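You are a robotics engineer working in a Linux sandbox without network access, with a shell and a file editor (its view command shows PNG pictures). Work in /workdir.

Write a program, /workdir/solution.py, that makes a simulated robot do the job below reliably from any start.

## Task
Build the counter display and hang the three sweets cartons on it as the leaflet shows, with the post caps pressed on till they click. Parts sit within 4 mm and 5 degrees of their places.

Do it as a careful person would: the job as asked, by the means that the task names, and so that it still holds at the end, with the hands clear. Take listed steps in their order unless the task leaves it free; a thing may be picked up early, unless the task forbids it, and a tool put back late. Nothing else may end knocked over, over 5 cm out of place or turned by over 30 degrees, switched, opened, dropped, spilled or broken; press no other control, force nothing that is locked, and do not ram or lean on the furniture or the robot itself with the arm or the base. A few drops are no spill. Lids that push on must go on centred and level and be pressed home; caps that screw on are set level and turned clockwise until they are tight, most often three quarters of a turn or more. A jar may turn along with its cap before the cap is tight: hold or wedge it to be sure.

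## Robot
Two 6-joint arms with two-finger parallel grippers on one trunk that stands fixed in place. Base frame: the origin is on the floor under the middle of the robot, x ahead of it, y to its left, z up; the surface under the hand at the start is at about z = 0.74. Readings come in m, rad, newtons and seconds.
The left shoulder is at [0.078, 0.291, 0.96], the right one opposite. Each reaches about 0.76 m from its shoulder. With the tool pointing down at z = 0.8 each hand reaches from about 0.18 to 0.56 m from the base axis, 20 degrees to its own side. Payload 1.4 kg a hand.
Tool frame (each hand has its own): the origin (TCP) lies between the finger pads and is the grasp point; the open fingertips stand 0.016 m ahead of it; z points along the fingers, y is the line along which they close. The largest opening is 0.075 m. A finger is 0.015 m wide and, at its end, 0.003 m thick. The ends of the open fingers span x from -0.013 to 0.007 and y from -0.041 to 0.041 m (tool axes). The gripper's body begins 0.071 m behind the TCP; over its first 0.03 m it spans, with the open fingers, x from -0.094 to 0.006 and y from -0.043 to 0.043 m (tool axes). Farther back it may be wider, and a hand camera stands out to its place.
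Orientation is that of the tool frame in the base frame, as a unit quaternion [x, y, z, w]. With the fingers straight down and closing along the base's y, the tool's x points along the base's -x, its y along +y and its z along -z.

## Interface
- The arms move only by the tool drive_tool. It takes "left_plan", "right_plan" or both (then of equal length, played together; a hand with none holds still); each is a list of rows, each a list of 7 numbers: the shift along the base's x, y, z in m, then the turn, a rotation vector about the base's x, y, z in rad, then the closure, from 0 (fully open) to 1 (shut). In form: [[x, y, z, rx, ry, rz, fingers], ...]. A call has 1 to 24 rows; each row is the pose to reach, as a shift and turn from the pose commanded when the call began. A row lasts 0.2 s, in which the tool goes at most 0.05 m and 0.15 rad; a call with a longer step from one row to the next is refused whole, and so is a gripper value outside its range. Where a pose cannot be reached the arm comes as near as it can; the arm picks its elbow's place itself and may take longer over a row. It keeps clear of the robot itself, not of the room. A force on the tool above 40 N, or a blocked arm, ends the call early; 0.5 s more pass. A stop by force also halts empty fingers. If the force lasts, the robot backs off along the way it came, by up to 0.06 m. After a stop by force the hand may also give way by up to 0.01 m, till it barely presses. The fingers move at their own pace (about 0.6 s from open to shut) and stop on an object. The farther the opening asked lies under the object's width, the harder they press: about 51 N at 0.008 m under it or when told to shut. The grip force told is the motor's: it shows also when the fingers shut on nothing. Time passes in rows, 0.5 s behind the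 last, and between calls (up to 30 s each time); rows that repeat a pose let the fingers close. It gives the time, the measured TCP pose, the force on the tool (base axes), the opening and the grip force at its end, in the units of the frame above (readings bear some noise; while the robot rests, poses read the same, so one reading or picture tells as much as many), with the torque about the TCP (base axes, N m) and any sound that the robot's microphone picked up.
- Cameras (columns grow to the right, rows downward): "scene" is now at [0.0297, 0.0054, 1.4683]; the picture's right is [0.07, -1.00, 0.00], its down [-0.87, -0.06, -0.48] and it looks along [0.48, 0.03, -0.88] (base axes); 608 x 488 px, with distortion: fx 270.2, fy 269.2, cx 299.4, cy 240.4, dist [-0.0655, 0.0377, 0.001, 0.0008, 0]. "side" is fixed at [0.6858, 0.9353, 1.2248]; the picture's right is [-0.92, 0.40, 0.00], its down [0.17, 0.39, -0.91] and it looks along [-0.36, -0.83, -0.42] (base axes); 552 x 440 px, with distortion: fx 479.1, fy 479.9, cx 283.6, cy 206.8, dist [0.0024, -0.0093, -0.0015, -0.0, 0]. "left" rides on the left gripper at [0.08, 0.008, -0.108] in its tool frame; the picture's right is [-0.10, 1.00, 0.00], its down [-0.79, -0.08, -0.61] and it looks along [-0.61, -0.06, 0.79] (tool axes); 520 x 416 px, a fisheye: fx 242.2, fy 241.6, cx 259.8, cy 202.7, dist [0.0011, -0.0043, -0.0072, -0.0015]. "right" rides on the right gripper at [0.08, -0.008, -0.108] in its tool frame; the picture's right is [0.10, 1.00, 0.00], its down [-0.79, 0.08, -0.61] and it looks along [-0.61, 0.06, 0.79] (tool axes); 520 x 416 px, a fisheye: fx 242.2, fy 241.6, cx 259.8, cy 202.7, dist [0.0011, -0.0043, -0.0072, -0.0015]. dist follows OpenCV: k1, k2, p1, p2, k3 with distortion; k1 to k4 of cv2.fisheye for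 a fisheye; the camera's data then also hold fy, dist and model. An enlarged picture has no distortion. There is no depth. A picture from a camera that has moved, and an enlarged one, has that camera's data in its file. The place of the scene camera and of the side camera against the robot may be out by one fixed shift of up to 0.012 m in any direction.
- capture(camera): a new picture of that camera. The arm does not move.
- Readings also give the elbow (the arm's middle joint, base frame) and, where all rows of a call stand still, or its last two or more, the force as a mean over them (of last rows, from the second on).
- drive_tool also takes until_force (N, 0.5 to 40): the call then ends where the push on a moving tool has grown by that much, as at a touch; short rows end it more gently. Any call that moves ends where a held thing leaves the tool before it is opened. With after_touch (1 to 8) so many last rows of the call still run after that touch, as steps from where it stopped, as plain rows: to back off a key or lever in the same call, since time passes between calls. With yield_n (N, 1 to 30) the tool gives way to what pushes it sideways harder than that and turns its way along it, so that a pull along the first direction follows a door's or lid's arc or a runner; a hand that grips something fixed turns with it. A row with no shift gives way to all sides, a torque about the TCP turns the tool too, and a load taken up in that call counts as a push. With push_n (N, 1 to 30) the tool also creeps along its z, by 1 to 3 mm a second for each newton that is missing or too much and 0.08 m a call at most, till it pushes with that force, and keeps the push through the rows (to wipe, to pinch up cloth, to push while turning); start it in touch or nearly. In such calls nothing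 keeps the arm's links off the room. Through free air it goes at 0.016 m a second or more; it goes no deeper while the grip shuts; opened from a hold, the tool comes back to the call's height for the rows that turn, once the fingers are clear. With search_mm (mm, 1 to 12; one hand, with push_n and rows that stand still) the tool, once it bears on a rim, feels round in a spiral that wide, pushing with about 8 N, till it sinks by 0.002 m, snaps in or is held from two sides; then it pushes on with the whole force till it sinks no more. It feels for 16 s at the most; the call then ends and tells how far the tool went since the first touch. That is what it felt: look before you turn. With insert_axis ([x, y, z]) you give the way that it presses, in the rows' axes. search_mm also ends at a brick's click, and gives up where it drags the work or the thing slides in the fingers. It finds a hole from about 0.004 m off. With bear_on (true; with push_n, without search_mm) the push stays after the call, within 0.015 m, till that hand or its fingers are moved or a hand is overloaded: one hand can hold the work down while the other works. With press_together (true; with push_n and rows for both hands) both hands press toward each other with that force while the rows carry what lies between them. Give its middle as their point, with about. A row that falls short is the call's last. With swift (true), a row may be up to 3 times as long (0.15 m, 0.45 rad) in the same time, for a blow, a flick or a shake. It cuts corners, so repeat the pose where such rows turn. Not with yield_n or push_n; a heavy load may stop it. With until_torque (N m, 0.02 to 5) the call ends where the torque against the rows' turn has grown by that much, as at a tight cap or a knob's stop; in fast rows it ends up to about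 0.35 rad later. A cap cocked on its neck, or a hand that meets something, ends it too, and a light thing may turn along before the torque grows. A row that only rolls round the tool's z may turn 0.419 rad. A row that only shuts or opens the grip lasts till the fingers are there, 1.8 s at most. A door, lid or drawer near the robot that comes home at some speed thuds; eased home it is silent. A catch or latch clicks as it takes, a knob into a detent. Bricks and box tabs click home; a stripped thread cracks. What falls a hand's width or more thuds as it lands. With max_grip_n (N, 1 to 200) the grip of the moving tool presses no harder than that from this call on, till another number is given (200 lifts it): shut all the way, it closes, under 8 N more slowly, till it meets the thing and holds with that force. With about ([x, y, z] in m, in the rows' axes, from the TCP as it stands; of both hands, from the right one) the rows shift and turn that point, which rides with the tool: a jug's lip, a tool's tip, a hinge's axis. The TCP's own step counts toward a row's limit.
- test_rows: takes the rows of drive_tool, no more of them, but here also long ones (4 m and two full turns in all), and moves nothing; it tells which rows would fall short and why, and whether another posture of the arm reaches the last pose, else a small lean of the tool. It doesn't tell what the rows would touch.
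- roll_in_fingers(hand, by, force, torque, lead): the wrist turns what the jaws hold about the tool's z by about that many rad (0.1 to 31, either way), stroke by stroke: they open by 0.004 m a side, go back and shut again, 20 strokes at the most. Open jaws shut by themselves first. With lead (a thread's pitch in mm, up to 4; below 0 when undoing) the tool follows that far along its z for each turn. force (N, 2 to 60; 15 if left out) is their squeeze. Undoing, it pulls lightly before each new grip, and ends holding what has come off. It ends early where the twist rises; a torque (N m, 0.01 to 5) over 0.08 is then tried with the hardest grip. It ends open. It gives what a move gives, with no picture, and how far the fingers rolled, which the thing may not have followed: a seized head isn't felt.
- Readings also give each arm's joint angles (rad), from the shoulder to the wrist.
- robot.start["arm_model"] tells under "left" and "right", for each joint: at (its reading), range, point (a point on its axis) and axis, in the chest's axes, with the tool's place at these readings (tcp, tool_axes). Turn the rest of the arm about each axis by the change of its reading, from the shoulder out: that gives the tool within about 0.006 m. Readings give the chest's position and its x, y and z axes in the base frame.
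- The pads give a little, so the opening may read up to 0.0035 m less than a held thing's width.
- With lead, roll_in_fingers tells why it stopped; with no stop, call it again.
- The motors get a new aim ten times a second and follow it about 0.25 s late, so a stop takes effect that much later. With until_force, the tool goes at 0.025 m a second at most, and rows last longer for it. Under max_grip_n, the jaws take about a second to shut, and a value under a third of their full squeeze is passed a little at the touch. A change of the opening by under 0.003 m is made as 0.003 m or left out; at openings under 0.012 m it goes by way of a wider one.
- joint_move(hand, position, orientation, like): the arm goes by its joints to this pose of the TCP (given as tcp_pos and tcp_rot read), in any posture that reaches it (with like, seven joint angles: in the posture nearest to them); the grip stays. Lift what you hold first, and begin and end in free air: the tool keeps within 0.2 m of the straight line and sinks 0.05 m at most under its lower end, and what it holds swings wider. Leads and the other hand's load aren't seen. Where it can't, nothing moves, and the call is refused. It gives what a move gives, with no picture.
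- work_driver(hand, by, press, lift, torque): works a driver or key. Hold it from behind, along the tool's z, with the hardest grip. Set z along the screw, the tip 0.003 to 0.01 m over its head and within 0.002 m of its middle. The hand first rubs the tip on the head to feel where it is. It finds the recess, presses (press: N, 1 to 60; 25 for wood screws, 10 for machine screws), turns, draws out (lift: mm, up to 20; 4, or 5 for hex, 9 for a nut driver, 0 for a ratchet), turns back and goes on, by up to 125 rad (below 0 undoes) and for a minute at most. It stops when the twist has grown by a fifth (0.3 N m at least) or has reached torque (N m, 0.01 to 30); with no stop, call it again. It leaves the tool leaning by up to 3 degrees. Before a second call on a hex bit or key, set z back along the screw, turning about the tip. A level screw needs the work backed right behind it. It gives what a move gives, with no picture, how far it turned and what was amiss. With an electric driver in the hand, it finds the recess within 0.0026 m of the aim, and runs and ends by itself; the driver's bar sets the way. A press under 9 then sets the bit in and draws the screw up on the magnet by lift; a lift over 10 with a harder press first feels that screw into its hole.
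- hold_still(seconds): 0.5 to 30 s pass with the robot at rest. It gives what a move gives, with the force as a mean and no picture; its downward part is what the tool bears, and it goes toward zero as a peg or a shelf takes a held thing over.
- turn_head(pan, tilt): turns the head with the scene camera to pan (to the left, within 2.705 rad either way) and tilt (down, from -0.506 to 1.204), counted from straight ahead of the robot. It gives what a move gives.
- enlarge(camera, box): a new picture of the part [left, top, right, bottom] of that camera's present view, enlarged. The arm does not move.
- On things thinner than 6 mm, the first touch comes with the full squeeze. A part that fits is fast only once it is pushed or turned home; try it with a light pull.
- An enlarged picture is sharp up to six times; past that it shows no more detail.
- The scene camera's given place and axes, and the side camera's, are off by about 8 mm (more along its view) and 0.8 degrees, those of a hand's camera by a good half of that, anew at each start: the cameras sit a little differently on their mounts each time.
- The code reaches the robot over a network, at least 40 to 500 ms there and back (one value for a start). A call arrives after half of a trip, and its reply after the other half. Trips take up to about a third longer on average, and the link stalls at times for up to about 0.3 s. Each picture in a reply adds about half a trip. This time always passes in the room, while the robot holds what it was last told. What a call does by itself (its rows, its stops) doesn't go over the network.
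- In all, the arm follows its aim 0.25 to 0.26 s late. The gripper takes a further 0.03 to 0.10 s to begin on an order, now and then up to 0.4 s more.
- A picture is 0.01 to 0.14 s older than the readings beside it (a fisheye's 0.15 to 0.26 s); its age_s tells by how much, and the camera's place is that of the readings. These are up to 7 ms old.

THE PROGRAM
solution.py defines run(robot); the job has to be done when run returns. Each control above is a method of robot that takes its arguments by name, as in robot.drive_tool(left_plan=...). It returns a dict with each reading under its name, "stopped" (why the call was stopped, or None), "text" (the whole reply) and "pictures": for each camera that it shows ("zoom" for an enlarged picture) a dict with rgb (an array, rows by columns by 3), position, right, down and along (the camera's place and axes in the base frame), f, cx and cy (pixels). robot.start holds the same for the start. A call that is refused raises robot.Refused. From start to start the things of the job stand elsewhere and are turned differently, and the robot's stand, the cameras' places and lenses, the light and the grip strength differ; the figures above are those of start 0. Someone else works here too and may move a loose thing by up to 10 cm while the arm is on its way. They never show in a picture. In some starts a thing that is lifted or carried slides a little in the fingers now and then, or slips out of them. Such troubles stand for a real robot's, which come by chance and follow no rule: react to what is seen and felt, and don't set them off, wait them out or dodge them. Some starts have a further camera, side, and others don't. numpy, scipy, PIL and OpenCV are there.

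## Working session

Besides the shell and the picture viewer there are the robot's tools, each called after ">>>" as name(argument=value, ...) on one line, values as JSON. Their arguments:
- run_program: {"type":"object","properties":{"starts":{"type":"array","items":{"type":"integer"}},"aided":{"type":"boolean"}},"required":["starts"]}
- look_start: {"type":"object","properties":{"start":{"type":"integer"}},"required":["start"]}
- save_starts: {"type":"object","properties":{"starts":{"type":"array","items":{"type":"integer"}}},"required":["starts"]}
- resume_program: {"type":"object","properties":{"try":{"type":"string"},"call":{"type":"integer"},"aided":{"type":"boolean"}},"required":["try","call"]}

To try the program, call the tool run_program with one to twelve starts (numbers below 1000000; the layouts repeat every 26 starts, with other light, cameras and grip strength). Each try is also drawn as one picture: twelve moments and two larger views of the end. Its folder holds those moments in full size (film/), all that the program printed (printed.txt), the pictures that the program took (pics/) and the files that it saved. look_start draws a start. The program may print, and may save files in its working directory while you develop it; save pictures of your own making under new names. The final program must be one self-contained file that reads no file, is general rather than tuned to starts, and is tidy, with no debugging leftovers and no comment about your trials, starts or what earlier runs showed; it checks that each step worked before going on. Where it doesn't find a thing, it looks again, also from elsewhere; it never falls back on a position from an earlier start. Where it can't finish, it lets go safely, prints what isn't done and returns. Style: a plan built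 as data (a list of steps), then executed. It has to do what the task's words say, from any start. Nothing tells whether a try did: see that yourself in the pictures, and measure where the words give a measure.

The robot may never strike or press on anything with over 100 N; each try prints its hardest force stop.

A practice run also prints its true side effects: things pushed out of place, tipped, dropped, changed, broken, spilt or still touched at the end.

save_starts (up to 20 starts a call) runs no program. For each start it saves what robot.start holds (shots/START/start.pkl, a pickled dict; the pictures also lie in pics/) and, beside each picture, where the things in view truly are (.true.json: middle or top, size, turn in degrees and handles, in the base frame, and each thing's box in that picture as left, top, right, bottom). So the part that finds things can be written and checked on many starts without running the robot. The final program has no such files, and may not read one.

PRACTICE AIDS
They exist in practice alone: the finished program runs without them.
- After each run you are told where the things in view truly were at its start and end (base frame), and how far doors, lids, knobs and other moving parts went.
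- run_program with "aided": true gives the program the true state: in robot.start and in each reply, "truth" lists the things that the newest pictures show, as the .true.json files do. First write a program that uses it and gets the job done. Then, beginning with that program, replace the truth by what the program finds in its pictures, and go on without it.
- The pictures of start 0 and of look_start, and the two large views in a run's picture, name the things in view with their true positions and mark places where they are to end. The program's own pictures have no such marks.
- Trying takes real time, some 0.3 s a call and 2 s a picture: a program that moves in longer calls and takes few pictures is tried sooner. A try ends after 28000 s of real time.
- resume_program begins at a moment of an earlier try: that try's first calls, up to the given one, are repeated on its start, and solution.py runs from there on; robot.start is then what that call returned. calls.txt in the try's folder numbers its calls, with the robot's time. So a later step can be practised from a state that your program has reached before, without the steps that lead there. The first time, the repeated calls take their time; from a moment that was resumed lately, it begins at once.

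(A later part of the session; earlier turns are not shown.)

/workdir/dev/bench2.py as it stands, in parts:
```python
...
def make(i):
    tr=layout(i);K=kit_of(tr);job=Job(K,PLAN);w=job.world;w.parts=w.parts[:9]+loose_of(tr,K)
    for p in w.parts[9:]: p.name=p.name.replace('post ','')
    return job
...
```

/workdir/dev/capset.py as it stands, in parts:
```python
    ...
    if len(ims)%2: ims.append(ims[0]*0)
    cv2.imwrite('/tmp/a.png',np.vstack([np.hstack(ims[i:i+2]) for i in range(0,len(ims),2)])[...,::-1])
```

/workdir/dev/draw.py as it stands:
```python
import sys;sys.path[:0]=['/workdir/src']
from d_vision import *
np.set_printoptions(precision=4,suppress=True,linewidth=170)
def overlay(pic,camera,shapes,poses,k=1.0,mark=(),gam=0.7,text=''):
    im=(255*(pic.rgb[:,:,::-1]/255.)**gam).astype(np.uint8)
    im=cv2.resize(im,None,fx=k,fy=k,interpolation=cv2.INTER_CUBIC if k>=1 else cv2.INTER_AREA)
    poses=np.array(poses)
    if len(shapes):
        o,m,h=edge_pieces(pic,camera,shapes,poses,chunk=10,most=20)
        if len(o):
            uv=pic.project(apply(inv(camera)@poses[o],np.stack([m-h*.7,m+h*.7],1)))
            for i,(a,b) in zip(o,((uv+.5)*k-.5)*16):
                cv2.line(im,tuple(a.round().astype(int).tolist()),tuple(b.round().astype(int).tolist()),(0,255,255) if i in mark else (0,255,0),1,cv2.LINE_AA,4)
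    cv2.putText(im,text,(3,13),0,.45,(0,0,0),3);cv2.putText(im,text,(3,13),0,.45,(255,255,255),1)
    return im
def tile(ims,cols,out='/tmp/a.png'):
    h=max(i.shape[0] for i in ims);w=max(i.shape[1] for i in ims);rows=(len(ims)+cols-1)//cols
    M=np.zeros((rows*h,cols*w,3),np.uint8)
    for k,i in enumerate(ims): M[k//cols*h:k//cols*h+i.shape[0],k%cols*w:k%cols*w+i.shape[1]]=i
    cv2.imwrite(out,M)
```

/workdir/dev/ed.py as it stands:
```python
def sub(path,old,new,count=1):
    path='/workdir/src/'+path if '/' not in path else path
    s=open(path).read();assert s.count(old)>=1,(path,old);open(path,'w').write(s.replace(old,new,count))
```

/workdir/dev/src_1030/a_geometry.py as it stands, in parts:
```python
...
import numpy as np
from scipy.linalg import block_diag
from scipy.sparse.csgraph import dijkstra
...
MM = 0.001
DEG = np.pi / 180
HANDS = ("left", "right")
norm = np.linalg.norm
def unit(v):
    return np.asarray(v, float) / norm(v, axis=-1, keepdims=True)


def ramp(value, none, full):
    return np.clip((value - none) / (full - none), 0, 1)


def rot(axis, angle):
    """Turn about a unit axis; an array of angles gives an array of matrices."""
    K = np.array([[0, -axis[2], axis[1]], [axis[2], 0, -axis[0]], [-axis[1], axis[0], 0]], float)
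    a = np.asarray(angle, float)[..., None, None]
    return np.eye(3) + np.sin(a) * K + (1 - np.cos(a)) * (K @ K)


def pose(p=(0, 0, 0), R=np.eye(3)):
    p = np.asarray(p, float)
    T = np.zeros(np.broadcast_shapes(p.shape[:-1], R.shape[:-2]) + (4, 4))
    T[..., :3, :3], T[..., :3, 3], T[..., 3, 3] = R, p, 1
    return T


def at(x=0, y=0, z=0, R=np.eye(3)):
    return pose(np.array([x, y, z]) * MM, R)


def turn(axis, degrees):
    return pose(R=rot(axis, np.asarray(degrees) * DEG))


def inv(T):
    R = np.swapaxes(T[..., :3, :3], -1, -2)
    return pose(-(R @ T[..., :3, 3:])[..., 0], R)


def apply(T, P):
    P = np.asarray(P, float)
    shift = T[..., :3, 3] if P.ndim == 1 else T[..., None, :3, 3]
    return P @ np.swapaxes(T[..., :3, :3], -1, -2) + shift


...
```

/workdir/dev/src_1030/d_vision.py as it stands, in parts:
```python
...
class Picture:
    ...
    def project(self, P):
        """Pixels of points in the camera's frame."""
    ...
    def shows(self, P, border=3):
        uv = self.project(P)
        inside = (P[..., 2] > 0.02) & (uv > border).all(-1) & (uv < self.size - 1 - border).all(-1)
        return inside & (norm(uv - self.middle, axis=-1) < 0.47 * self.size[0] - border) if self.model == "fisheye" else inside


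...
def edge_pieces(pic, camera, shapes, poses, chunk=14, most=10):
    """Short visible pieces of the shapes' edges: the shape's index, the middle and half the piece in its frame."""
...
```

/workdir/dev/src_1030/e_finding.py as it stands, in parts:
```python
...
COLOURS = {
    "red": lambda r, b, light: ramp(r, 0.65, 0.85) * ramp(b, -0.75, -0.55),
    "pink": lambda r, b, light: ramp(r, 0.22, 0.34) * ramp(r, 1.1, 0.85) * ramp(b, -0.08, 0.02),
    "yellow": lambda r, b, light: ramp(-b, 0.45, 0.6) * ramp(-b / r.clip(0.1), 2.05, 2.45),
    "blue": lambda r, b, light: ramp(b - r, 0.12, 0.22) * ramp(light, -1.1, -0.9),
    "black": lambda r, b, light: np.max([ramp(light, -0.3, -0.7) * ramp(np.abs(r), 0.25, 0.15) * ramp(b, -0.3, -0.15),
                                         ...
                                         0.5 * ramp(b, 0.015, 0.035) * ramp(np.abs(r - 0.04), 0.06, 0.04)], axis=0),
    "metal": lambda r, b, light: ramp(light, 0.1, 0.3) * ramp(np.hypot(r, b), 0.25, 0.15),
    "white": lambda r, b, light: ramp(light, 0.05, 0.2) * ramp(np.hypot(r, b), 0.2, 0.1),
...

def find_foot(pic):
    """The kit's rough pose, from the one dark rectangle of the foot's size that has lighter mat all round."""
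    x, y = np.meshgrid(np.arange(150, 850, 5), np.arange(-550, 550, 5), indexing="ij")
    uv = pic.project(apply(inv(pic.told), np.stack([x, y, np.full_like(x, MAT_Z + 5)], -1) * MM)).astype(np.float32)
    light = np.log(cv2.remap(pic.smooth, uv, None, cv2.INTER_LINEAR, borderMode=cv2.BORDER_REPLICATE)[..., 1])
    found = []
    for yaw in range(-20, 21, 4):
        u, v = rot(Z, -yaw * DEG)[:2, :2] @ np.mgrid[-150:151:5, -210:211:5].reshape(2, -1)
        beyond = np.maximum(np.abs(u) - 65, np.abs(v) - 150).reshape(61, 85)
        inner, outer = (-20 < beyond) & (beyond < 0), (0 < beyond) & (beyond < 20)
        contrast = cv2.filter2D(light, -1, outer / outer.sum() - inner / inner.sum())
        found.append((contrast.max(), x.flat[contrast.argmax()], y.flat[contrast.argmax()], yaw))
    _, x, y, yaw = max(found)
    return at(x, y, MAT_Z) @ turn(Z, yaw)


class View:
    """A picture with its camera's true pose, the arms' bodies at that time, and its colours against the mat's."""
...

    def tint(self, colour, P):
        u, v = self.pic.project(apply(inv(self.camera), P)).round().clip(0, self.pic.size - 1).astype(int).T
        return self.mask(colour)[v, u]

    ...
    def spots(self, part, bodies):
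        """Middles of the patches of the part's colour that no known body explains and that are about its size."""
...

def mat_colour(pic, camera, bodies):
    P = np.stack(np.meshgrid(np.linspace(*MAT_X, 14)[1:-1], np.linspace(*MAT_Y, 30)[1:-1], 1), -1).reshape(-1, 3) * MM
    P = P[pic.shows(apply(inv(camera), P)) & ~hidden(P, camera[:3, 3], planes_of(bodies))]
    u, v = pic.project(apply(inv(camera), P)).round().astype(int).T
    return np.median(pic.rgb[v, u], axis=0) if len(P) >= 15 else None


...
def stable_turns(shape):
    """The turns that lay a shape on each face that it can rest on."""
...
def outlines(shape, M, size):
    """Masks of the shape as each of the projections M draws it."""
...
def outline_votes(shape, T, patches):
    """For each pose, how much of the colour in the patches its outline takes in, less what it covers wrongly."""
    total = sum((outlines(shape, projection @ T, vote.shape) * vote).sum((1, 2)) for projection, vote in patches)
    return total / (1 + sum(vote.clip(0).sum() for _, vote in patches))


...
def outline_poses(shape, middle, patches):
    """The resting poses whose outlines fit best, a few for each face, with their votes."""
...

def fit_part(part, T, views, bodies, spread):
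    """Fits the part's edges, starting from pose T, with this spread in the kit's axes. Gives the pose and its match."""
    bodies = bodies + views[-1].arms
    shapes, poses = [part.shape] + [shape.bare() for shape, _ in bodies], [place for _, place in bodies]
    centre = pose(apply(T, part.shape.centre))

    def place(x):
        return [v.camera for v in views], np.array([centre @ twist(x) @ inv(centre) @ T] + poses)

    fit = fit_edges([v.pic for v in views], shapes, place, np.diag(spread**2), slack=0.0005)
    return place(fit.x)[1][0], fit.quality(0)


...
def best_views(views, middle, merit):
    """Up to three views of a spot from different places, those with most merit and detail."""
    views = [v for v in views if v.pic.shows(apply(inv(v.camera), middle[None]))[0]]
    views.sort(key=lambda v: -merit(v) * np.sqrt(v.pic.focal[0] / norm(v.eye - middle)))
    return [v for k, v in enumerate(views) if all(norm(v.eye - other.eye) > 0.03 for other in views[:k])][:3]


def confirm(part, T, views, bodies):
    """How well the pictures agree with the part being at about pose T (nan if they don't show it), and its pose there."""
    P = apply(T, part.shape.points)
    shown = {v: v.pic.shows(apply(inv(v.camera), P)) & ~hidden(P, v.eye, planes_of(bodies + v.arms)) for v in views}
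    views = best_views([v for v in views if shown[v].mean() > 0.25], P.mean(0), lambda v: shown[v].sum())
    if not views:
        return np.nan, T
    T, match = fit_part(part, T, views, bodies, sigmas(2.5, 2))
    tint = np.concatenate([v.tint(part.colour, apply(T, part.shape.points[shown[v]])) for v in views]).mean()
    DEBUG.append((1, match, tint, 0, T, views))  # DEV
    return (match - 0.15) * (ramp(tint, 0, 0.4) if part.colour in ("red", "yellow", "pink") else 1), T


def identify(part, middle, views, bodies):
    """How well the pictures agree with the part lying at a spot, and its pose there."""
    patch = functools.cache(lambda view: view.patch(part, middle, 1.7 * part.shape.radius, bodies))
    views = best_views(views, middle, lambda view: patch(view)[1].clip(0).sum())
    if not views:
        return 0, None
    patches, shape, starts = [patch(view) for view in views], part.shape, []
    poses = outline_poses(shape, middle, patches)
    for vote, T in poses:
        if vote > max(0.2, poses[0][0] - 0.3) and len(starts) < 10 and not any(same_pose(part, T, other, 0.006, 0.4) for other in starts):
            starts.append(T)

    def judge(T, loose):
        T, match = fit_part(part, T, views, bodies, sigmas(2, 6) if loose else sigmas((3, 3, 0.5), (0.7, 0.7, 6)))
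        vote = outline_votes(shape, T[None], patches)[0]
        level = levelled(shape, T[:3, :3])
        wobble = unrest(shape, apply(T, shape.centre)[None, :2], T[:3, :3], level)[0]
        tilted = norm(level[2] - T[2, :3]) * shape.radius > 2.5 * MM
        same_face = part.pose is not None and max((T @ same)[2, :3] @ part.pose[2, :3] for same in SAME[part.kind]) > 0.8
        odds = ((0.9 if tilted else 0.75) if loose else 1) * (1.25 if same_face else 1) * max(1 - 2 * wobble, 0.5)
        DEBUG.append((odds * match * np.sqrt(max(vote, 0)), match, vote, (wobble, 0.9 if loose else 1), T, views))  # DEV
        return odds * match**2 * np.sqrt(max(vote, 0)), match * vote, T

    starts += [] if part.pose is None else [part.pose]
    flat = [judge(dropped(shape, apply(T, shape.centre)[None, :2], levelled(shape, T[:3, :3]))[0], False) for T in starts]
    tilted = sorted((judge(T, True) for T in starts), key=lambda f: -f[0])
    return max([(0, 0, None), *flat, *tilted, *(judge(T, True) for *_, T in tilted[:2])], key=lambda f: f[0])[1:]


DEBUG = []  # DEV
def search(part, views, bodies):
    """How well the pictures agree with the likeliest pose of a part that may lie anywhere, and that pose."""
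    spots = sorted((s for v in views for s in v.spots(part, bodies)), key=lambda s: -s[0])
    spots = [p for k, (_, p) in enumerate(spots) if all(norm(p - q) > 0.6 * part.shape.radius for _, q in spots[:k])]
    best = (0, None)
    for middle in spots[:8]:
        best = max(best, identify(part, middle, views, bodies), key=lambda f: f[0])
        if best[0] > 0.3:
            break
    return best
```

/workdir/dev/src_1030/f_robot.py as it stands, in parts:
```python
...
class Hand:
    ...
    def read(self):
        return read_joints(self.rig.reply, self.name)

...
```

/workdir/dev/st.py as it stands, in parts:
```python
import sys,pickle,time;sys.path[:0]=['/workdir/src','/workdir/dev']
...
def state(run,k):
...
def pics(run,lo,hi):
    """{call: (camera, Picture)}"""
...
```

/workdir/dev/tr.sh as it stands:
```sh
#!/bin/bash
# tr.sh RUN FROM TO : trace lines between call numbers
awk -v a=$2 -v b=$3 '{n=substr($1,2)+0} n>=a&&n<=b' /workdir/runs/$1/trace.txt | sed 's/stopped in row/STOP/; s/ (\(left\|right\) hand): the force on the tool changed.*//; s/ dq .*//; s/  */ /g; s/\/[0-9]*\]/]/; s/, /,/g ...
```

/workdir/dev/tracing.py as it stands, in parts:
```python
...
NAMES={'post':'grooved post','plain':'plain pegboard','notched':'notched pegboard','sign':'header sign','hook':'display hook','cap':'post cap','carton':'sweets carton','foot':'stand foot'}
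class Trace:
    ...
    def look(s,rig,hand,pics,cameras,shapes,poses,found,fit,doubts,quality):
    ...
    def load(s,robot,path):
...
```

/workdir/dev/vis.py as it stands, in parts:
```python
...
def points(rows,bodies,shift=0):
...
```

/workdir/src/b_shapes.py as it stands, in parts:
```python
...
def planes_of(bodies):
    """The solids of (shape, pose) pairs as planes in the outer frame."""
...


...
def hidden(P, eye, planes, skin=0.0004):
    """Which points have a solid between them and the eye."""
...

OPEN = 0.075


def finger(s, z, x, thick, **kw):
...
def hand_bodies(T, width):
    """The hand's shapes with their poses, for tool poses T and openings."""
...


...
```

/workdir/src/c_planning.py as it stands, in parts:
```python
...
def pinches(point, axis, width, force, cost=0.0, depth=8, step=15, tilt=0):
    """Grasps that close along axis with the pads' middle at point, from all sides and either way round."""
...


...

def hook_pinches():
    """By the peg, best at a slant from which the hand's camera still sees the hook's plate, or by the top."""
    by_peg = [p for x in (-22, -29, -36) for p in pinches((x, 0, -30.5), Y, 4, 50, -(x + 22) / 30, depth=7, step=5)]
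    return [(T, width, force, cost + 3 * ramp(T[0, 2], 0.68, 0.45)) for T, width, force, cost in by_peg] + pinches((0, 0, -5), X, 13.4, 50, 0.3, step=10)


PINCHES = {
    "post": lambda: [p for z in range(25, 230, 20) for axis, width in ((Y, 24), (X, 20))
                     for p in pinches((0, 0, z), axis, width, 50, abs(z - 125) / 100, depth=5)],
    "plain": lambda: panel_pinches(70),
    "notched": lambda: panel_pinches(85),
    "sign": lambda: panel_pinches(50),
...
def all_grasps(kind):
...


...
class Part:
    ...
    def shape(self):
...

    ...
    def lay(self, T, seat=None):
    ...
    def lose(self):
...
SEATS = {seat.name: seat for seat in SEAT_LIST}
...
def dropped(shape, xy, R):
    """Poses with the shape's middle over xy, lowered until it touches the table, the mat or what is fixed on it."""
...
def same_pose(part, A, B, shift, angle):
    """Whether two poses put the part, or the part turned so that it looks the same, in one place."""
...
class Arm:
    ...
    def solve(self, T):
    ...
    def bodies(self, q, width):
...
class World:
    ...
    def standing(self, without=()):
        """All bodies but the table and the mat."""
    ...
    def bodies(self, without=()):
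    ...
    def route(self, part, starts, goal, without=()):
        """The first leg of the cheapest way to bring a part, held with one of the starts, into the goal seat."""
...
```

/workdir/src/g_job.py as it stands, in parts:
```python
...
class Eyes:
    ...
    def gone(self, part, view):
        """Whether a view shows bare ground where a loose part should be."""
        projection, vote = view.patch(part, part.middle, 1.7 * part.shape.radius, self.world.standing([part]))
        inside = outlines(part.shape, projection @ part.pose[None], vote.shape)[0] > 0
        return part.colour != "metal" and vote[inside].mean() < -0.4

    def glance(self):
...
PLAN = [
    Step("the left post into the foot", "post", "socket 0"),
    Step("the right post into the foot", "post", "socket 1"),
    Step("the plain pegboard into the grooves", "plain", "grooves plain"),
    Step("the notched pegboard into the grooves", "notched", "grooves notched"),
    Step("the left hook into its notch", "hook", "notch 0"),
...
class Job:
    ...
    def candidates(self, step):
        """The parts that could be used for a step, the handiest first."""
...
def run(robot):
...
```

```bash
cd /workdir; cat > /tmp/e5.py <<'E'
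from ed import sub
f='/workdir/src/c_planning.py'
s=open(f).read();i=s.index('def hook_pinches');j=s.index('PINCHES = {')
s=s[:i]+'''def hook_pinches():
    """By the peg or by the top, best so that the fingers do not hide the hook's plate from the hand's camera."""
    rows = [(at(z=-30) @ turn(X, roll) @ T, *rest) for x in (-22, -29, -36) for roll in (0, 30, -30, 60, -60, 90)
            for T, *rest in pinches((x, 0, -0.5), Y, 4, 50, -(x + 22) / 20, depth=7, step=10 if roll else 5) if T[0, 2] > -0.4]
    rows += pinches((0, 0, -5), X, 13.4, 50, 0.8, step=10)
    marks = np.array([(-6.7, y, z) for y in (10, -10) for z in (4, -10, -25, -40)]) * MM
    return [(T, width, force, cost + 3 * hidden(apply(inv(T), marks), HAND_EYE, planes_of(hand_bodies(np.eye(4), width)[1:]), -MM).mean())
            for T, width, force, cost in rows]


'''+s[j:]
open(f,'w').write(s)
sub('/workdir/src/b_shapes.py','''OPEN = 0.075
''','''OPEN = 0.075
HAND_EYE = np.array([0.08, 0, -0.108])
''')
E
PYTHONPATH=dev python3 /tmp/e5.py; cat > /tmp/q4.py <<'E'
from bench2 import *
def desc(g): T=g.tool;return '%s x%.0f s%.2f r%.0f'%(HANDS[g.hand][0],(T[0,3]+.007*T[0,2])*1000,T[0,2],np.degrees(np.arctan(T[2,1]/(T[1,1]+1e-9))))
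t=time.time();g=all_grasps('hook');print(len(g),time.time()-t)
for i in (0,2,4,7,14,17,19,12):
    job=make(i);w=job.world;out=''
    for s in PLAN[:7]:
        p=job.candidates(s)[0]
        if s.kind=='hook':
            leg=job.handler.route(p,SEATS[s.goal]);out+=' | %s %.1f+%.1f>%s'%(desc(leg.grasp),leg.grasp.cost,leg.cost-leg.grasp.cost,leg.seat.name)+(' '+desc(leg.taker) if leg.taker is not None else '')
        p.lay(SEATS[s.goal].pose,SEATS[s.goal]);job.finished.add(s)
    print(i,w.kit[:2,3].round(3),out)
E
cd dev; OMP_NUM_THREADS=1 PYTHONPATH=.:$PYTHONPATH python3 /tmp/q4.py
```

```text
1422 0.42995643615722656
0 [0.415 0.08 ]  | l x-28 s0.77 r0 4.2+0.8>notch 0 | r x-35 s0.42 r0 4.4+0.9>notch 1 | r x0 s0.00 r0 2.7+7.6>air l x-36 s0.98 r30
2 [0.515 0.08 ]  | r x-35 s0.64 r30 4.6+5.0>notch 0 | r x-21 s0.77 r0 3.2+0.8>notch 1 | r x-21 s0.71 r0 2.9+0.9>notch 2
4 [ 0.415 -0.07 ]  | r x0 s0.00 r0 2.8+1.4>notch 0 | r x-35 s0.42 r0 4.3+0.6>notch 1 | r x0 s0.00 r0 2.9+1.4>notch 2
7 [0.415 0.08 ]  | l x-21 s0.71 r0 2.9+0.9>notch 0 | l x-21 s0.77 r0 3.6+0.7>notch 1 | l x-23 s0.34 r-30 1.1+8.8>rail 1
14 [0.415 0.03 ]  | l x-21 s0.77 r0 3.0+0.8>notch 0 | r x-35 s0.34 r0 5.3+1.1>notch 1 | r x0 s0.00 r0 3.2+2.1>notch 2
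17 [0.465 0.03 ]  | r x-21 s0.71 r0 3.0+1.0>notch 0 | r x-21 s0.71 r0 3.4+0.6>notch 1 | r x-21 s0.71 r0 3.4+0.8>notch 2
19 [0.365 0.13 ]  | l x-35 s0.42 r0 4.5+5.5>notch 1 | l x-28 s0.50 r0 4.5+0.7>notch 1 | r x0 s0.00 r0 3.1+3.1>notch 2
12 [0.465 0.03 ]  | r x0 s0.00 r0 2.8+7.7>air l x-36 s0.98 r30 | r x0 s0.00 r0 2.7+7.5>air l x-36 s0.98 r30 | r x-21 s0.71 r0 3.4+0.8>notch 2
```

```bash
cd /workdir
dev/tr.sh 019_start137 301 330 150 | grep -v "miss\|drive" | cut -c1-170 | head -9; dev/tr.sh 019_start137 425 535 150 | grep -v "miss\|drive\|probe" | cut -c1-190 | sed 's/cam\[[^]]*\]//' | head -32
```

```text
[301 417] leg cap 3.3 left at [9.0,0.0,12.0] z [-0.94,0.0,-0.34] w29 -> top 0 [25.0,120.0,252.0]
[305 424] look060 l m0.68/116 cam[0.0 0.3 0.6 -0.1 -0.0 0.3]
[305 424] found cap [-221.0,294.0,4.0] ERR[7.4,0.1,0.7] yaw1 tilt 90/90 v0.37 m0.54(t90) v0.37 m0.54(t90) v0.46 m0.56(t90)
[314 436] look062 l m0.57/165 cam[0.1 -0.5 0.0 0.1 0.1 -0.0] | cap q0.46 d[-2.9 -0.3 -2.6 -0.5 7.1 -0.8] ERR[1.5,-0.5,-1.3] yaw-1 tilt 82/91
[314 436] leg cap 1.2 left at [11.0,0.0,16.0] z [-0.89,-0.01,-0.46] w29 -> top 0 [25.0,120.0,252.0]
[317 441] look063 l m0.55/187 cam[0.5 0.2 -0.4 0.1 0.1 0.1] | cap q0.56 d[-4.2 0.4 1.4 0.5 9.9 -0.3] ERR[6.8,0.3,3.2] yaw-2 tilt 9/172 | post q0.69 d[
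[322 444] look064 l m0.53/238 cam[-0.5 0.0 -0.6 0.0 -0.2 0.0] | cap q0.62 d[-2.8 -0.3 -0.3 -0.1 0.7 -0.1] ERR[10.5,1.0,1.8] yaw-1 tilt 0/163 | post q0
[326 449] probe -3.2
[327 454] probe -2.8
[427 607] entered 0.2
[431 610] look080 l m0.47/223  | cap q0.22 d[0.9 2.6 3.0 -0.8 1.3 -0.8] ERR[39.3,-46.8,247.8] yaw66 tilt 0/154
[433 610] look081 l m0.49/248  | cap q0.35 d[-1.4 5.9 13.5 1.6 -5.9 -0.2] ERR[38.0,-40.8,261.3] yaw66 tilt 6/154
[433 610] sits cap [-1.2 6. 13.5 1.5 -6. -0.2]
[433 610] STATE 9 call 433
[433 610] press left [ 0.17 -0. -0.98] [-0. -1. -0.] 0.67
[437 614] look082 l m0.44/555  | cap q0.15 d[-1.4 -1.9 -0.3 -0.3 -0.3 1.0] ERR[38.0,-40.8,261.3] yaw66 tilt 6/154
[440 614] look083 l m0.43/577  | cap q0.16 d[-2.9 0.1 5.4 -2.0 -5.8 1.6] ERR[38.0,-40.8,261.3] yaw66 tilt 6/154
[440 614] TROUBLE the cap is not where it was 
[451 622] found cap [-15.0,166.0,24.0] ERR[0.1,-2.0,12.2] yaw9 tilt 90/154 v0.22 m0.25(t1) v0.09 m0.20(t0) v0.72 m0.36(t90)
[452 622] leg cap 13.6 left at [0.0,-9.0,12.0] z [0.0,0.94,-0.34] w25 -> table [-165.0,412.0,14.0]
[456 637] look085 l m0.51/446 
[456 637] found cap [-14.0,168.0,8.0] ERR[1.2,-0.4,-4.1] yaw-1 tilt 0/154 v0.82 m0.45(t0) v0.82 m0.52(t6) v0.80 m0.40(t0)
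[456 637] leg cap 3.2 left at [-6.0,0.0,19.0] z [0.64,0.0,-0.77] w29 -> top 0 [25.0,120.0,252.0]
[460 645] look087 l m0.53/356 
[460 645] found cap [-14.0,167.0,12.0] ERR[0.5,-1.3,0.5] yaw1 tilt 3/154 v0.68 m0.49(t3) v0.69 m0.49(t3) v0.69 m0.40(t4)
[467 655] look089 l m0.46/425  | cap q0.39 d[-0.6 -0.0 0.8 -1.2 -7.4 -0.8] ERR[-0.6,0.2,-0.3] yaw0 tilt 10/157
[470 655] look090 l m0.50/412  | cap q0.40 d[1.8 -0.1 0.2 0.1 -12.3 -0.3] ERR[0.1,-1.5,0.2] yaw0 tilt 22/157
[470 655] leg cap 1.5 left at [-3.0,-0.0,20.0] z [0.35,0.03,-0.94] w29 -> top 0 [25.0,120.0,252.0]
[474 662] look091 l m0.57/522  | cap q0.49 d[1.1 0.2 -1.7 -0.0 -9.1 0.5] ERR[3.0,0.7,-1.9] yaw1 tilt 9/178 | post q0.
[474 662] TROUBLE the cap has turned too far in the fingers 
[475 662] leg cap 7.2 left at [-2.0,-0.0,22.0] z [0.19,0.02,-0.98] w29 -> table [-91.0,193.0,0.0]
[477 671] entered -0.6
[482 674] look092 l m0.67/202 
[482 674] found cap [-92.0,187.0,9.0] ERR[-0.2,-0.1,1.1] yaw0 tilt 8/180 v0.93 m0.60(t8) v0.93 m0.56(t180) v0.93 m0.59(t8)
[482 674] leg cap 3.2 left at [6.0,0.0,19.0] z [-0.64,0.0,-0.77] w29 -> top 0 [25.0,120.0,252.0]
[487 683] look094 l m0.64/287 
[487 683] found cap [-92.0,187.0,9.0] ERR[-0.0,0.4,0.6] yaw1 tilt 0/180 v0.86 m0.53(t0) v0.85 m0.58(t180) v0.81 m0.52(t0)
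[496 694] look096 l m0.57/386  | cap q0.40 d[-2.6 -0.2 -1.5 0.5 1.5 0.5] ERR[0.4,-1.9,-0.2] yaw2 tilt 2/180
[499 694] look097 l m0.58/386  | cap q0.41 d[0.1 -0.0 0.1 0.3 -0.2 0.2] ERR[0.5,-1.9,-0.1] yaw2 tilt 2/180
[499 694] leg cap 2.1 left at [8.0,0.0,21.0] z [-0.63,-0.0,-0.78] w29 -> top 0 [25.0,120.0,252.0]
[503 701] look098 l m0.55/459  | cap q0.52 d[-4.8 0.2 -1.5 -0.3 1.1 -0.3] ERR[6.9,1.1,-2.0] yaw1 tilt 1/178 | post q0.5
```

```bash
cd /workdir/dev; cat > crop.py <<'E'
# crop.py kind gamma RUN:look[:pic] ... -> /tmp/a.png : crops round the true place of the nearest such part
from st import *
import tracing
kind,gamma=sys.argv[1],float(sys.argv[2]);out=[];N=200
for a in sys.argv[3:]:
    run,k,*i=a.split(':');d=pickle.load(open(glob.glob('/workdir/runs/%s/looks/%03d.pkl'%(run,int(k)))[0],'rb'))
    cs=[apply(inv(d['K']),t['centre']) for t in d['truth'] if tracing.NAMES[kind] in t['name']]
    c=min(cs,key=lambda c:norm(c-d['tool'][:3,3]))
    for j in map(int,i) if i else range(1,len(d['pics'])):
        p,cam=d['pics'][j],d['cameras'][j];uv=p.project(apply(inv(cam),c[None]))[0];h=1.25*SHAPES[kind].radius*p.focal[0]/norm(c-cam[:3,3]);s=N/2/h
        im=cv2.warpAffine(p.rgb[...,::-1],np.array([[s,0,N/2-uv[0]*s],[0,s,N/2-uv[1]*s]]),(N,N),flags=cv2.INTER_AREA)
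        im=(255*(im/255)**gamma).astype(np.uint8);cv2.putText(im,'%s:%s:%d'%(run[-3:],k,j),(2,12),0,.4,(0,255,255));out.append(im)
out+=[out[0]*0]*(-len(out)%5)
cv2.imwrite('/tmp/a.png',np.vstack([np.hstack(out[i:i+5]) for i in range(0,len(out),5)]))
E
python3 crop.py cap 0.5 019_start137:60 019_start137:62 019_start137:63 019_start137:87 019_start137:85 019_start137:92 019_start137:94 019_start137:96 019_start137:98
```

```text
(no output)
```

View /tmp/a.png

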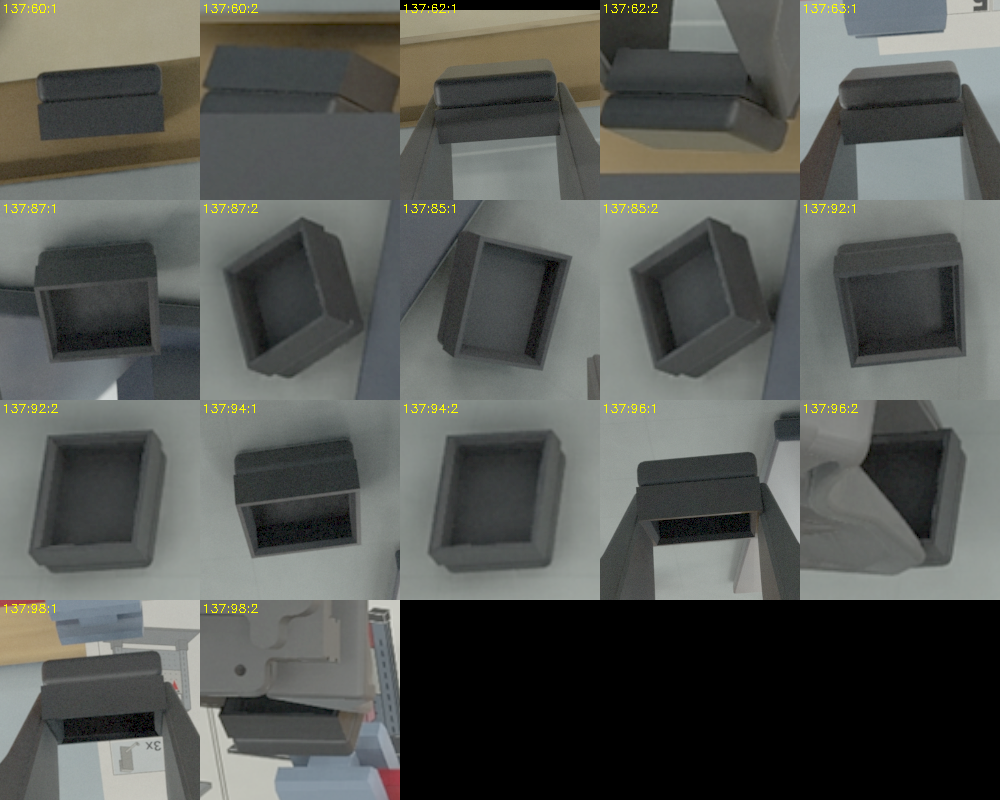

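```bash
cd /workdir/dev
cat > hookset.py <<'E'
from st import *
def views_of(run,lo,hi,st):
    """head tiles and wrist lookouts between two calls, as Views (wrist ones from saved looks)"""
    job=state(run,st);rig=job.rig
    P=pics(run,lo,hi);arms=[b for a in job.world.arms for b in a.bodies(PARKED,OPEN)]
    return job,{n:View(p,rig.head,arms,rig.mat['scene']) for n,(c,p) in P.items() if c=='zoom' and norm(p.told[:3,3]-rig.head_picture.told[:3,3])<.01}
if __name__=='__main__':
    out=[];N=200
    for run,lo,hi,st,cs in (('019_start144',184,195,4,[(-32,-117,40)]),('019_start149',302,312,4,[(-1,8,40),(37,-274,7)]),('019_start149',745,757,4,[(-1,8,40),(37,-274,7)])):
        job,V=views_of(run,lo,hi,st);job,V0=views_of(run,3,12,st)
        for c in np.array(cs)*MM:
            for W in (V0,V):
                vs=[v for v in W.values() if v.pic.shows(apply(inv(v.camera),c[None]),25)[0]]
                if not vs: continue
                v=vs[0];p=v.pic;uv=p.project(apply(inv(v.camera),c[None]))[0];h=.06*p.focal[0]/norm(c-v.eye);s=N/2/h
                out.append(cv2.warpAffine(p.rgb[...,::-1],np.array([[s,0,N/2-uv[0]*s],[0,s,N/2-uv[1]*s]]),(N,N)));print(run,c,round(s,2))
    out+=[out[0]*0]*(-len(out)%5)
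    cv2.imwrite('/tmp/a.png',np.vstack([np.hstack(out[i:i+5]) for i in range(0,len(out),5)]))
E
python3 hookset.py; grep -n "hook" ../runs/019_start149/trace.txt | grep -v None | sed -n '14,22p' | cut -c1-170
```

```text
019_start144 [-0.032 -0.117  0.04 ] 1.21
019_start144 [-0.032 -0.117  0.04 ] 1.21
019_start149 [-0.001  0.008  0.04 ] 1.26
019_start149 [-0.001  0.008  0.04 ] 1.27
019_start149 [ 0.037 -0.274  0.007] 1.44
019_start149 [ 0.037 -0.274  0.007] 1.45
019_start149 [-0.001  0.008  0.04 ] 1.26
019_start149 [ 0.037 -0.274  0.007] 1.44
337:[353 640/899] look095 l m0.64/136 cam[0.5 -0.6 0.5 0.0 0.0 -0.0] | hook q0.64 d[1.6 0.6 2.0 -0.2 1.7 -0.7] ERR[1.2, 0.1, 1.1] yaw-0 tilt 3/2
338:[353 640/899] leg hook 2.4 left at [-27.0, -1.0, -27.0] z [0.66, 0.01, -0.75] w4 -> notch 0 [25.0, 70.0, 192.0]
341:[354 643/902] TROUBLE the hook slipped out of the left hand 
405:[398 902/1340] leg hook 7.8 left at [0.0, 4.0, 2.0] z [0.0, -0.64, -0.77] w13 -> air [-55.0, -121.0, 346.0]
407:[403 911/1348] look142 l m0.62/242 cam[0.5 -0.2 -0.4 0.0 0.2 0.1] | hook q0.56 d[0.1 -0.1 -0.4 0.3 -1.1 0.0] ERR[0.7, -0.1, 0.6] yaw0 tilt 1/1
413:[410 919/1358] look143 l m0.67/243 cam[0.5 -0.7 -1.1 0.1 0.1 -0.0] | hook q0.61 d[0.3 -0.3 -3.8 -1.6 0.6 0.2] ERR[1.0, -0.5, -0.4] yaw0 tilt 2/2
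414:[410 919/1359] leg hook 5.7 left at [-1.0, 4.0, 6.0] z [0.01, -0.62, -0.78] w13 -> notch 2 [25.0, -70.0, 192.0]
416:[414 924/1367] look144 l m0.62/640 cam[-0.6 0.2 0.2 0.0 0.0 -0.0] | hook q0.55 d[0.1 0.7 0.3 -0.1 0.1 -0.0] ERR[0.6, 0.0, 0.1] yaw0 tilt 1/1 | notched q0.67 d[0.5 -0.
423:[422 932/1378] look145 l m0.65/631 cam[-0.7 0.2 0.3 0.0 0.0 0.0] | hook q0.56 d[0.1 0.8 -0.1 0.5 -0.1 -0.8] ERR[0.5, 0.5, -0.1] yaw-1 tilt 1/1
```

View /tmp/a.png

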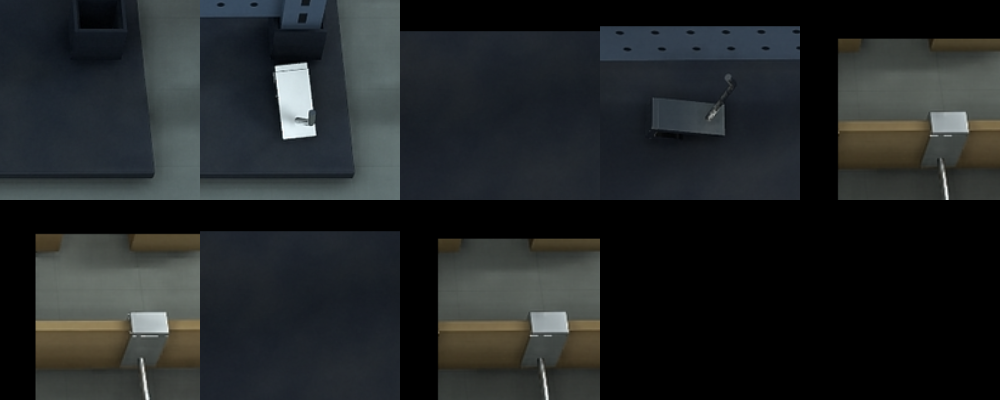

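```bash
cd /workdir; cat > /tmp/e6.py <<'E'
from ed import sub
f='/workdir/src/e_finding.py'
s=open(f).read()
def cut(a,b,new):
    global s
    i=s.index(a);j=s.index(b,i);s=s[:i]+new+s[j:]
cut('    "metal": lambda','    "white"','')
s=s.replace('''def find_foot(pic):''','''def on_foot(P, margin=0.0):
    return (np.abs(P[..., :2]) < FOOT.corners[:, :2].max(0) + margin).all(-1)


def colour_tells(part, P):
    """Whether a part at P stands out by its colour. Bare metal mirrors what is round it, and the foot is black."""
    return part.colour in COLOURS and not (part.colour == "black" and on_foot(P, -0.01))


def find_foot(pic):''')
cut('    def tint(','def mat_colour','''    def sample(self, image, P):
        u, v = self.pic.project(apply(inv(self.camera), P)).round().clip(0, self.pic.size - 1).astype(int).T
        return image[v, u]

    def clear(self, P, bodies):
        """Which points are in the picture with nothing before them."""
        return self.pic.shows(apply(inv(self.camera), P)) & ~hidden(P, self.eye, planes_of(bodies + self.arms))

    def ground(self, uv, z):
        rays = self.pic.rays(uv) @ self.camera[:3, :3].T
        return self.eye + rays * (z - self.eye[2]) / np.minimum(rays[:, 2:], -0.05)

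    def floor(self, uv, foot=True):
        """Where the rays of pixels come just above the mat, or above the foot if that counts as floor."""
        high = self.ground(uv, 0.014)
        return np.where(foot & on_foot(high, -3 * MM)[:, None], high, self.ground(uv, 0.003))

    def covered(self, P, bodies, margin=1.5 * MM):
        return hidden(P, self.eye, planes_of(bodies), -margin) | hidden(P, self.eye, planes_of(self.arms), -8 * MM)

    def on_table(self, P):
        low, high = np.array([TABLE_X, (TABLE_Y[0] - 60, TABLE_Y[1])]).T * MM
        return ((P[:, :2] > low) & (P[:, :2] < high)).all(1) & self.pic.shows(apply(inv(self.camera), P))

    def grain(self, P):
        """The width of two pixels at these points."""
        return 2 * norm(P - self.eye, axis=1) / self.pic.focal[0]

    def colour_spots(self, part, bodies):
        """The patches of the part's colour that no known body explains: how well their size fits, and their middles."""
        mask = self.mask(part.colour)[::2, ::2] > 0.6
        if not mask.any():
            return []
        P = self.floor(np.argwhere(mask)[:, ::-1] * 2, part.colour != "black")
        rim = 5 * MM if part.colour == "black" else 0       # leaves out the strips of shadow
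        keep = self.on_table(P) & (cv2.distanceTransform(mask.astype(np.uint8), cv2.DIST_L2, 3)[mask] * self.grain(P) > rim)
        keep[keep] = ~self.covered(P[keep], bodies)
        mask[mask] = keep
        _, _, stats, middles = cv2.connectedComponentsWithStats(cv2.morphologyEx(mask.astype(np.uint8), cv2.MORPH_OPEN, np.ones((2, 2))))
        if len(middles) < 2:
            return []
        size = np.sort(np.ptp(part.shape.corners, axis=0))
        P = self.ground(2 * middles[1:], size[0] / 2)
        share = stats[1:, 4] * self.grain(P) ** 2 / np.prod(size[1:] - 1.5 * rim)
        return [(min(s, 1 / s), p) for s, p in zip(share, P) if 0.12 < s < 5]

    def edge_spots(self, part, bodies):
        """The clusters of crossing edges that no known body explains: how well their amount fits, and their middles."""
        across, down = (cv2.Sobel(self.pic.smooth.mean(2), -1, *order) for order in ((1, 0), (0, 1)))
        edges = cv2.Canny(*(np.int16(100 * slope) for slope in (across, down)), 70, 140, L2gradient=True) > 0
        if not edges.any():
            return []
        P, heading = self.floor(np.argwhere(edges)[:, ::-1]), np.exp(2j * np.arctan2(down, across)[edges])
        keep = self.on_table(P) & (self.grain(P) < 4 * MM)
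        keep[keep] = ~self.covered(P[keep], bodies, 3 * MM)
        P, heading, found = P[keep], heading[keep], []
        near = (norm(P[::8, None] - P, axis=2) < 0.9 * part.shape.radius) * self.grain(P) / 2
        share = (near.sum(1) - np.abs(near @ heading)) / part.shape.radius / 3
        for k in np.argsort(-share)[:(share > 0.2).sum()]:
            middle = np.average(P, 0, near[k])
            if not colour_tells(part, middle) and all(norm(middle - other) > part.shape.radius for _, other in found):
                found.append((min(share[k], 1 / share[k]), middle))
        return found

    def aimed(self, middle, radius, n):
        """A small straight view of a place: the projection into it, its points at that distance, and their pixels."""
        along = unit(middle - self.eye)
        right = unit(np.cross(self.camera[:3, 1], along))
        frame, distance = pose(self.eye, np.array([right, np.cross(along, right), along]).T), norm(middle - self.eye)
        focal = n / 2 * distance / radius
        v, u = (np.mgrid[:n, :n].reshape(2, -1) - (n - 1) / 2) / focal
        P = apply(frame, np.c_[u, v, np.ones(n * n)] * distance)
        uv = self.pic.project(apply(inv(self.camera), P)).astype(np.float32).reshape(n, n, 2)
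        return np.array([[focal, 0, (n - 1) / 2], [0, focal, (n - 1) / 2], [0, 0, 1]]) @ inv(frame)[:3], P, uv

    def patch(self, part, middle, bodies, n=56):
        """The projection into a small view of a place, and how each pixel's colour speaks for the part being there."""
        projection, P, uv = self.aimed(middle, 1.7 * part.shape.radius, n)
        vote = 2 * cv2.remap(self.mask(part.colour), uv, None, cv2.INTER_LINEAR).ravel() - 1
        floor = self.floor(uv, part.colour != "black")
        front = np.where(P[:, 2:] > floor[:, 2:], P, floor)
        valid = self.pic.shows(apply(inv(self.camera), P)) & ~self.covered(front, bodies) & ~((vote > -0.4) & self.covered(floor, bodies))
        return projection, (vote * valid).reshape(n, n)


''')
s=s.replace('''def fit_part(part, T''','''def edge_poses(shape, middle, view, bodies, n=160, shift=28):
    """The resting poses near a spot whose edges are best borne out by a view, with their scores."""
    projection, P, uv = view.aimed(middle, 2.4 * shape.radius, n)
    picture = cv2.remap(view.pic.smooth, uv, None, cv2.INTER_LINEAR, borderMode=cv2.BORDER_REPLICATE)
    across, down = (cv2.Sobel(picture, -1, *order) / 4 for order in ((1, 0), (0, 1)))
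    steps = [norm(down * np.cos(a) - across * np.sin(a), axis=2) for a in np.arange(12) * np.pi / 12]
    steps = [(step - 1.5 * steps[k - 6] - 0.1).clip(0) for k, step in enumerate(steps)]
    support = np.array([cv2.blur(cv2.dilate(step / (step + 0.35), np.ones((3, 3))), (3, 3)) for step in steps])
    shifted = sliding_window_view(np.pad(support, ((0, 0), (shift, shift), (shift, shift))), (2 * shift + 1,) * 2, (1, 2))
    R = (rot(Z, np.arange(0, 360, 8) * DEG)[:, None] @ stable_turns(shape)).reshape(-1, 3, 3)
    found = []
    for T in dropped(shape, np.tile(middle[:2], (len(R), 1)), R):
        _, centres, halves = edge_pieces(view.pic, view.camera, [shape], T[None])
        a, b, c = (p[:, :2] / p[:, 2:] for p in (apply(projection @ T, P) for P in (centres, centres + halves, shape.centre[None])))
        length, heading = norm(b - a, axis=1), (np.arctan2(*(b - a).T[::-1]) * 12 / np.pi).round().astype(int) % 12
        score = np.tensordot(length, shifted[(heading, *a.round().clip(0, n - 1).astype(int).T[::-1])], 1) / (length.sum() + 20)
        ray = np.linalg.solve(projection[:, :3], [*c[0] + np.unravel_index(score.argmax(), score.shape)[::-1] - shift, 1])
        for _ in range(2 * (score.max() > 0.25)):
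            T = dropped(shape, (view.eye + ray * (apply(T, shape.centre) - view.eye)[2] / ray[2])[None, :2], T[:3, :3])[0]
        found.append((score.max(), T))
    planes = planes_of(bodies)
    return sorted((f for f in found if f[0] > 0.25 and gap(shape, f[1][None], planes)[0] > -4 * MM), key=lambda f: -f[0])


def fit_part(part, T''')
s=s.replace("shown = {v: v.pic.shows(apply(inv(v.camera), P)) & ~hidden(P, v.eye, planes_of(bodies + v.arms)) for v in views}","shown = {v: v.clear(P, bodies) for v in views}")
s=s.replace('''    tint = np.concatenate([v.tint(part.colour, apply(T, part.shape.points[shown[v]])) for v in views]).mean()
    DEBUG.append((1, match, tint, 0, T, views))  # DEV
    return (match - 0.15) * (ramp(tint, 0, 0.4) if part.colour in ("red", "yellow", "pink") else 1), T
''','''    tint = 1
    if part.colour in ("red", "yellow", "pink"):
        tint = np.concatenate([v.sample(v.mask(part.colour), apply(T, part.shape.points[shown[v]])) for v in views]).mean()
    DEBUG.append((1, match, tint, 0, T, views))  # DEV
    return (match - 0.15) * ramp(tint, 0, 0.4), T
''')
cut('    patch = functools.cache(lambda view','    def judge(','''    shape, by_colour, starts = part.shape, colour_tells(part, middle), []
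    patch = functools.cache(lambda view: view.patch(part, middle, bodies))
    cloud = middle + shape.radius * np.abs(shape.points - shape.centre).max() ** -1 * ...
    views = best_views(views, middle, lambda view: patch(view)[1].clip(0).sum() if by_colour else view.clear(cloud, bodies).sum() ** 2)
    if not views:
        return 0, None
    patches = [patch(view) for view in views if by_colour]
    poses = outline_poses(shape, middle, patches) if by_colour else edge_poses(shape, middle, views[0], bodies)
    for vote, T in poses:
        if vote > max(0.2, poses[0][0] - 0.3) and len(starts) < 10 and not any(same_pose(part, T, other, 0.006, 0.4) for other in starts):
            starts.append(T)

''')
s=s.replace("    cloud = middle + shape.radius * np.abs(shape.points - shape.centre).max() ** -1 * ...\n","    cloud = middle + np.mgrid[-2:3, -2:3, 0:2].reshape(3, -1).T * shape.radius / 3\n")
s=s.replace("        vote = outline_votes(shape, T[None], patches)[0]\n","        vote = outline_votes(shape, T[None], patches)[0] if by_colour else match\n")
s=s.replace('''    spots = sorted((s for v in views for s in v.spots(part, bodies)), key=lambda s: -s[0])
''','''    spots = [s for v in views for s in v.colour_spots(part, bodies)] if part.colour in COLOURS else []
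    spots += [s for v in views for s in v.edge_spots(part, bodies)] if part.colour in ("metal", "black") else []
    spots.sort(key=lambda s: -s[0])
''')
open(f,'w').write(s)
sub('/workdir/src/g_job.py','''        projection, vote = view.patch(part, part.middle, 1.7 * part.shape.radius, self.world.standing([part]))
        inside = outlines(part.shape, projection @ part.pose[None], vote.shape)[0] > 0
        return part.colour != "metal" and vote[inside].mean() < -0.4
''','''        if not colour_tells(part, part.middle):
            return False
        projection, vote = view.patch(part, part.middle, self.world.standing([part]))
        return vote[outlines(part.shape, projection @ part.pose[None], vote.shape)[0] > 0].mean() < -0.4
''')
sub('/workdir/src/a_geometry.py','from scipy.linalg','from numpy.lib.stride_tricks import sliding_window_view\nfrom scipy.linalg')
E
PYTHONPATH=dev python3 /tmp/e6.py; head -22 src/a_geometry.py | tail -18; cat > dev/t17.py <<'E'
# dropped hooks from head tiles
from hookset import *
import e_finding
from draw import overlay,tile
print(len(stable_turns(SHAPES['hook'])),len(stable_turns(SHAPES['cap'])))
ims=[]
for run,lo,hi,st,cs in (('019_start144',184,194,4,[(-32,-117,40)]),('019_start149',302,310,4,[(-1,8,40)]),('019_start149',355,364,4,[(37,-274,7)])):
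    job,V=views_of(run,lo,hi,st);w=job.world;V=list(V.values())
    hooks=[p for p in w.parts if p.kind=='hook'];p=hooks[0];p.lose()
    if lo==355: hooks[0].lay(last);p=hooks[1];p.lose()
    bodies=w.standing();t=time.time()
    sp=sorted((s for v in V for s in v.edge_spots(p,bodies)),key=lambda s:-s[0]);print(run,len(V),'%.1fs'%(time.time()-t),[(round(a,2),(b[:2]*1000).round().tolist()) for a,b in sp[:7]])
    t=time.time();score,T=search(p,V,bodies);last=T
    print('  ',round(score,2),None if T is None else (apply(T,p.shape.centre)*1000-cs[0]).round(1),'%.1fs'%(time.time()-t),sorted({round(d[1],2) for d in e_finding.DEBUG})[::-1][:8])
    e_finding.DEBUG.clear()
E
cd dev; OMP_NUM_THREADS=1 python3 t17.py
```

```text
"""
import collections
import contextlib
import copy
import functools
import itertools
from dataclasses import dataclass, field, replace

import cv2
import numpy as np
from numpy.lib.stride_tricks import sliding_window_view
from scipy.linalg import block_diag
from scipy.sparse.csgraph import dijkstra
from scipy.spatial import ConvexHull
from scipy.spatial.transform import Rotation

# ---------------------------------------------------------------- geometry

6 6
019_start144 8 1.9s [(np.float64(0.83), [89.0, -289.0]), (np.float64(0.82), [54.0, -355.0]), (np.float64(0.82), [-114.0, 60.0]), (np.float64(0.74), [-230.0, -551.0]), (np.float64(0.74), [-24.0, -180.0]), (np.float64(0.71), [58.0, -348.0]), (np.float64(0.7), [122.0, -288.0])]
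   0.33 [-187.6 -200.9  -29.3] 7.8s [np.float64(0.59), np.float64(0.57), np.float64(0.45), np.float64(0.44), np.float64(0.42), np.float64(0.4), np.float64(0.39), np.float64(0.38)]
019_start149 8 1.7s [(np.float64(1.0), [-10.0, -174.0]), (np.float64(0.99), [-131.0, -555.0]), (np.float64(0.99), [-131.0, -320.0]), (np.float64(0.94), [-131.0, -317.0]), (np.float64(0.93), [96.0, 253.0]), (np.float64(0.82), [-110.0, -281.0]), (np.float64(0.79), [-170.0, -439.0])]
   0.15 [135.8 216.  -10.3] 8.4s [np.float64(0.39), np.float64(0.38), np.float64(0.36), np.float64(0.35), np.float64(0.34), np.float64(0.33), np.float64(0.32), np.float64(0.31)]
019_start149 7 1.6s [(np.float64(0.98), [58.0, -311.0]), (np.float64(0.97), [-10.0, -173.0]), (np.float64(0.94), [-132.0, -316.0]), (np.float64(0.93), [96.0, 253.0]), (np.float64(0.87), [-112.0, -458.0]), (np.float64(0.82), [-110.0, -281.0]), (np.float64(0.81), [-138.0, -501.0])]
   0.17 [ 41.9 -23.6  41.3] 8.0s [np.float64(0.43), np.float64(0.42), np.float64(0.39), np.float64(0.35), np.float64(0.34), np.float64(0.33), np.float64(0.32), np.float64(0.31)]
```

```bash
cd /workdir/dev; cat > /tmp/q5.py <<'E'
from hookset import *
job,V=views_of('019_start144',184,194,4);w=job.world;V=list(V.values())
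p=[p for p in w.parts if p.kind=='hook'][0];p.lose();bodies=w.standing();ims=[]
for v in V[:2]+V[4:6]:
    across, down = (cv2.Sobel(v.pic.smooth.mean(2), -1, *order) for order in ((1, 0), (0, 1)))
    e=cv2.Canny(*(np.int16(100 * slope) for slope in (across, down)), 70, 140, L2gradient=True) > 0
    P=v.floor(np.argwhere(e)[:,::-1]);keep=v.on_table(P);keep[keep]=~v.covered(P[keep],bodies,3*MM);e[e]=keep
    im=v.pic.rgb[...,::-1].copy();im[e]=(0,0,255)
    for s,m in v.edge_spots(p,bodies): cv2.circle(im,tuple(v.pic.project(apply(inv(v.camera),m[None]))[0].astype(int)),30,(0,255,0),1)
    ims.append(cv2.resize(im,None,fx=.85,fy=.85,interpolation=cv2.INTER_AREA))
cv2.imwrite('/tmp/a.png',np.vstack([np.hstack([ims[3],ims[2]]),np.hstack([ims[1],ims[0]])]))
E
PYTHONPATH=.:$PYTHONPATH python3 /tmp/q5.py
```

```text
(no output)
```

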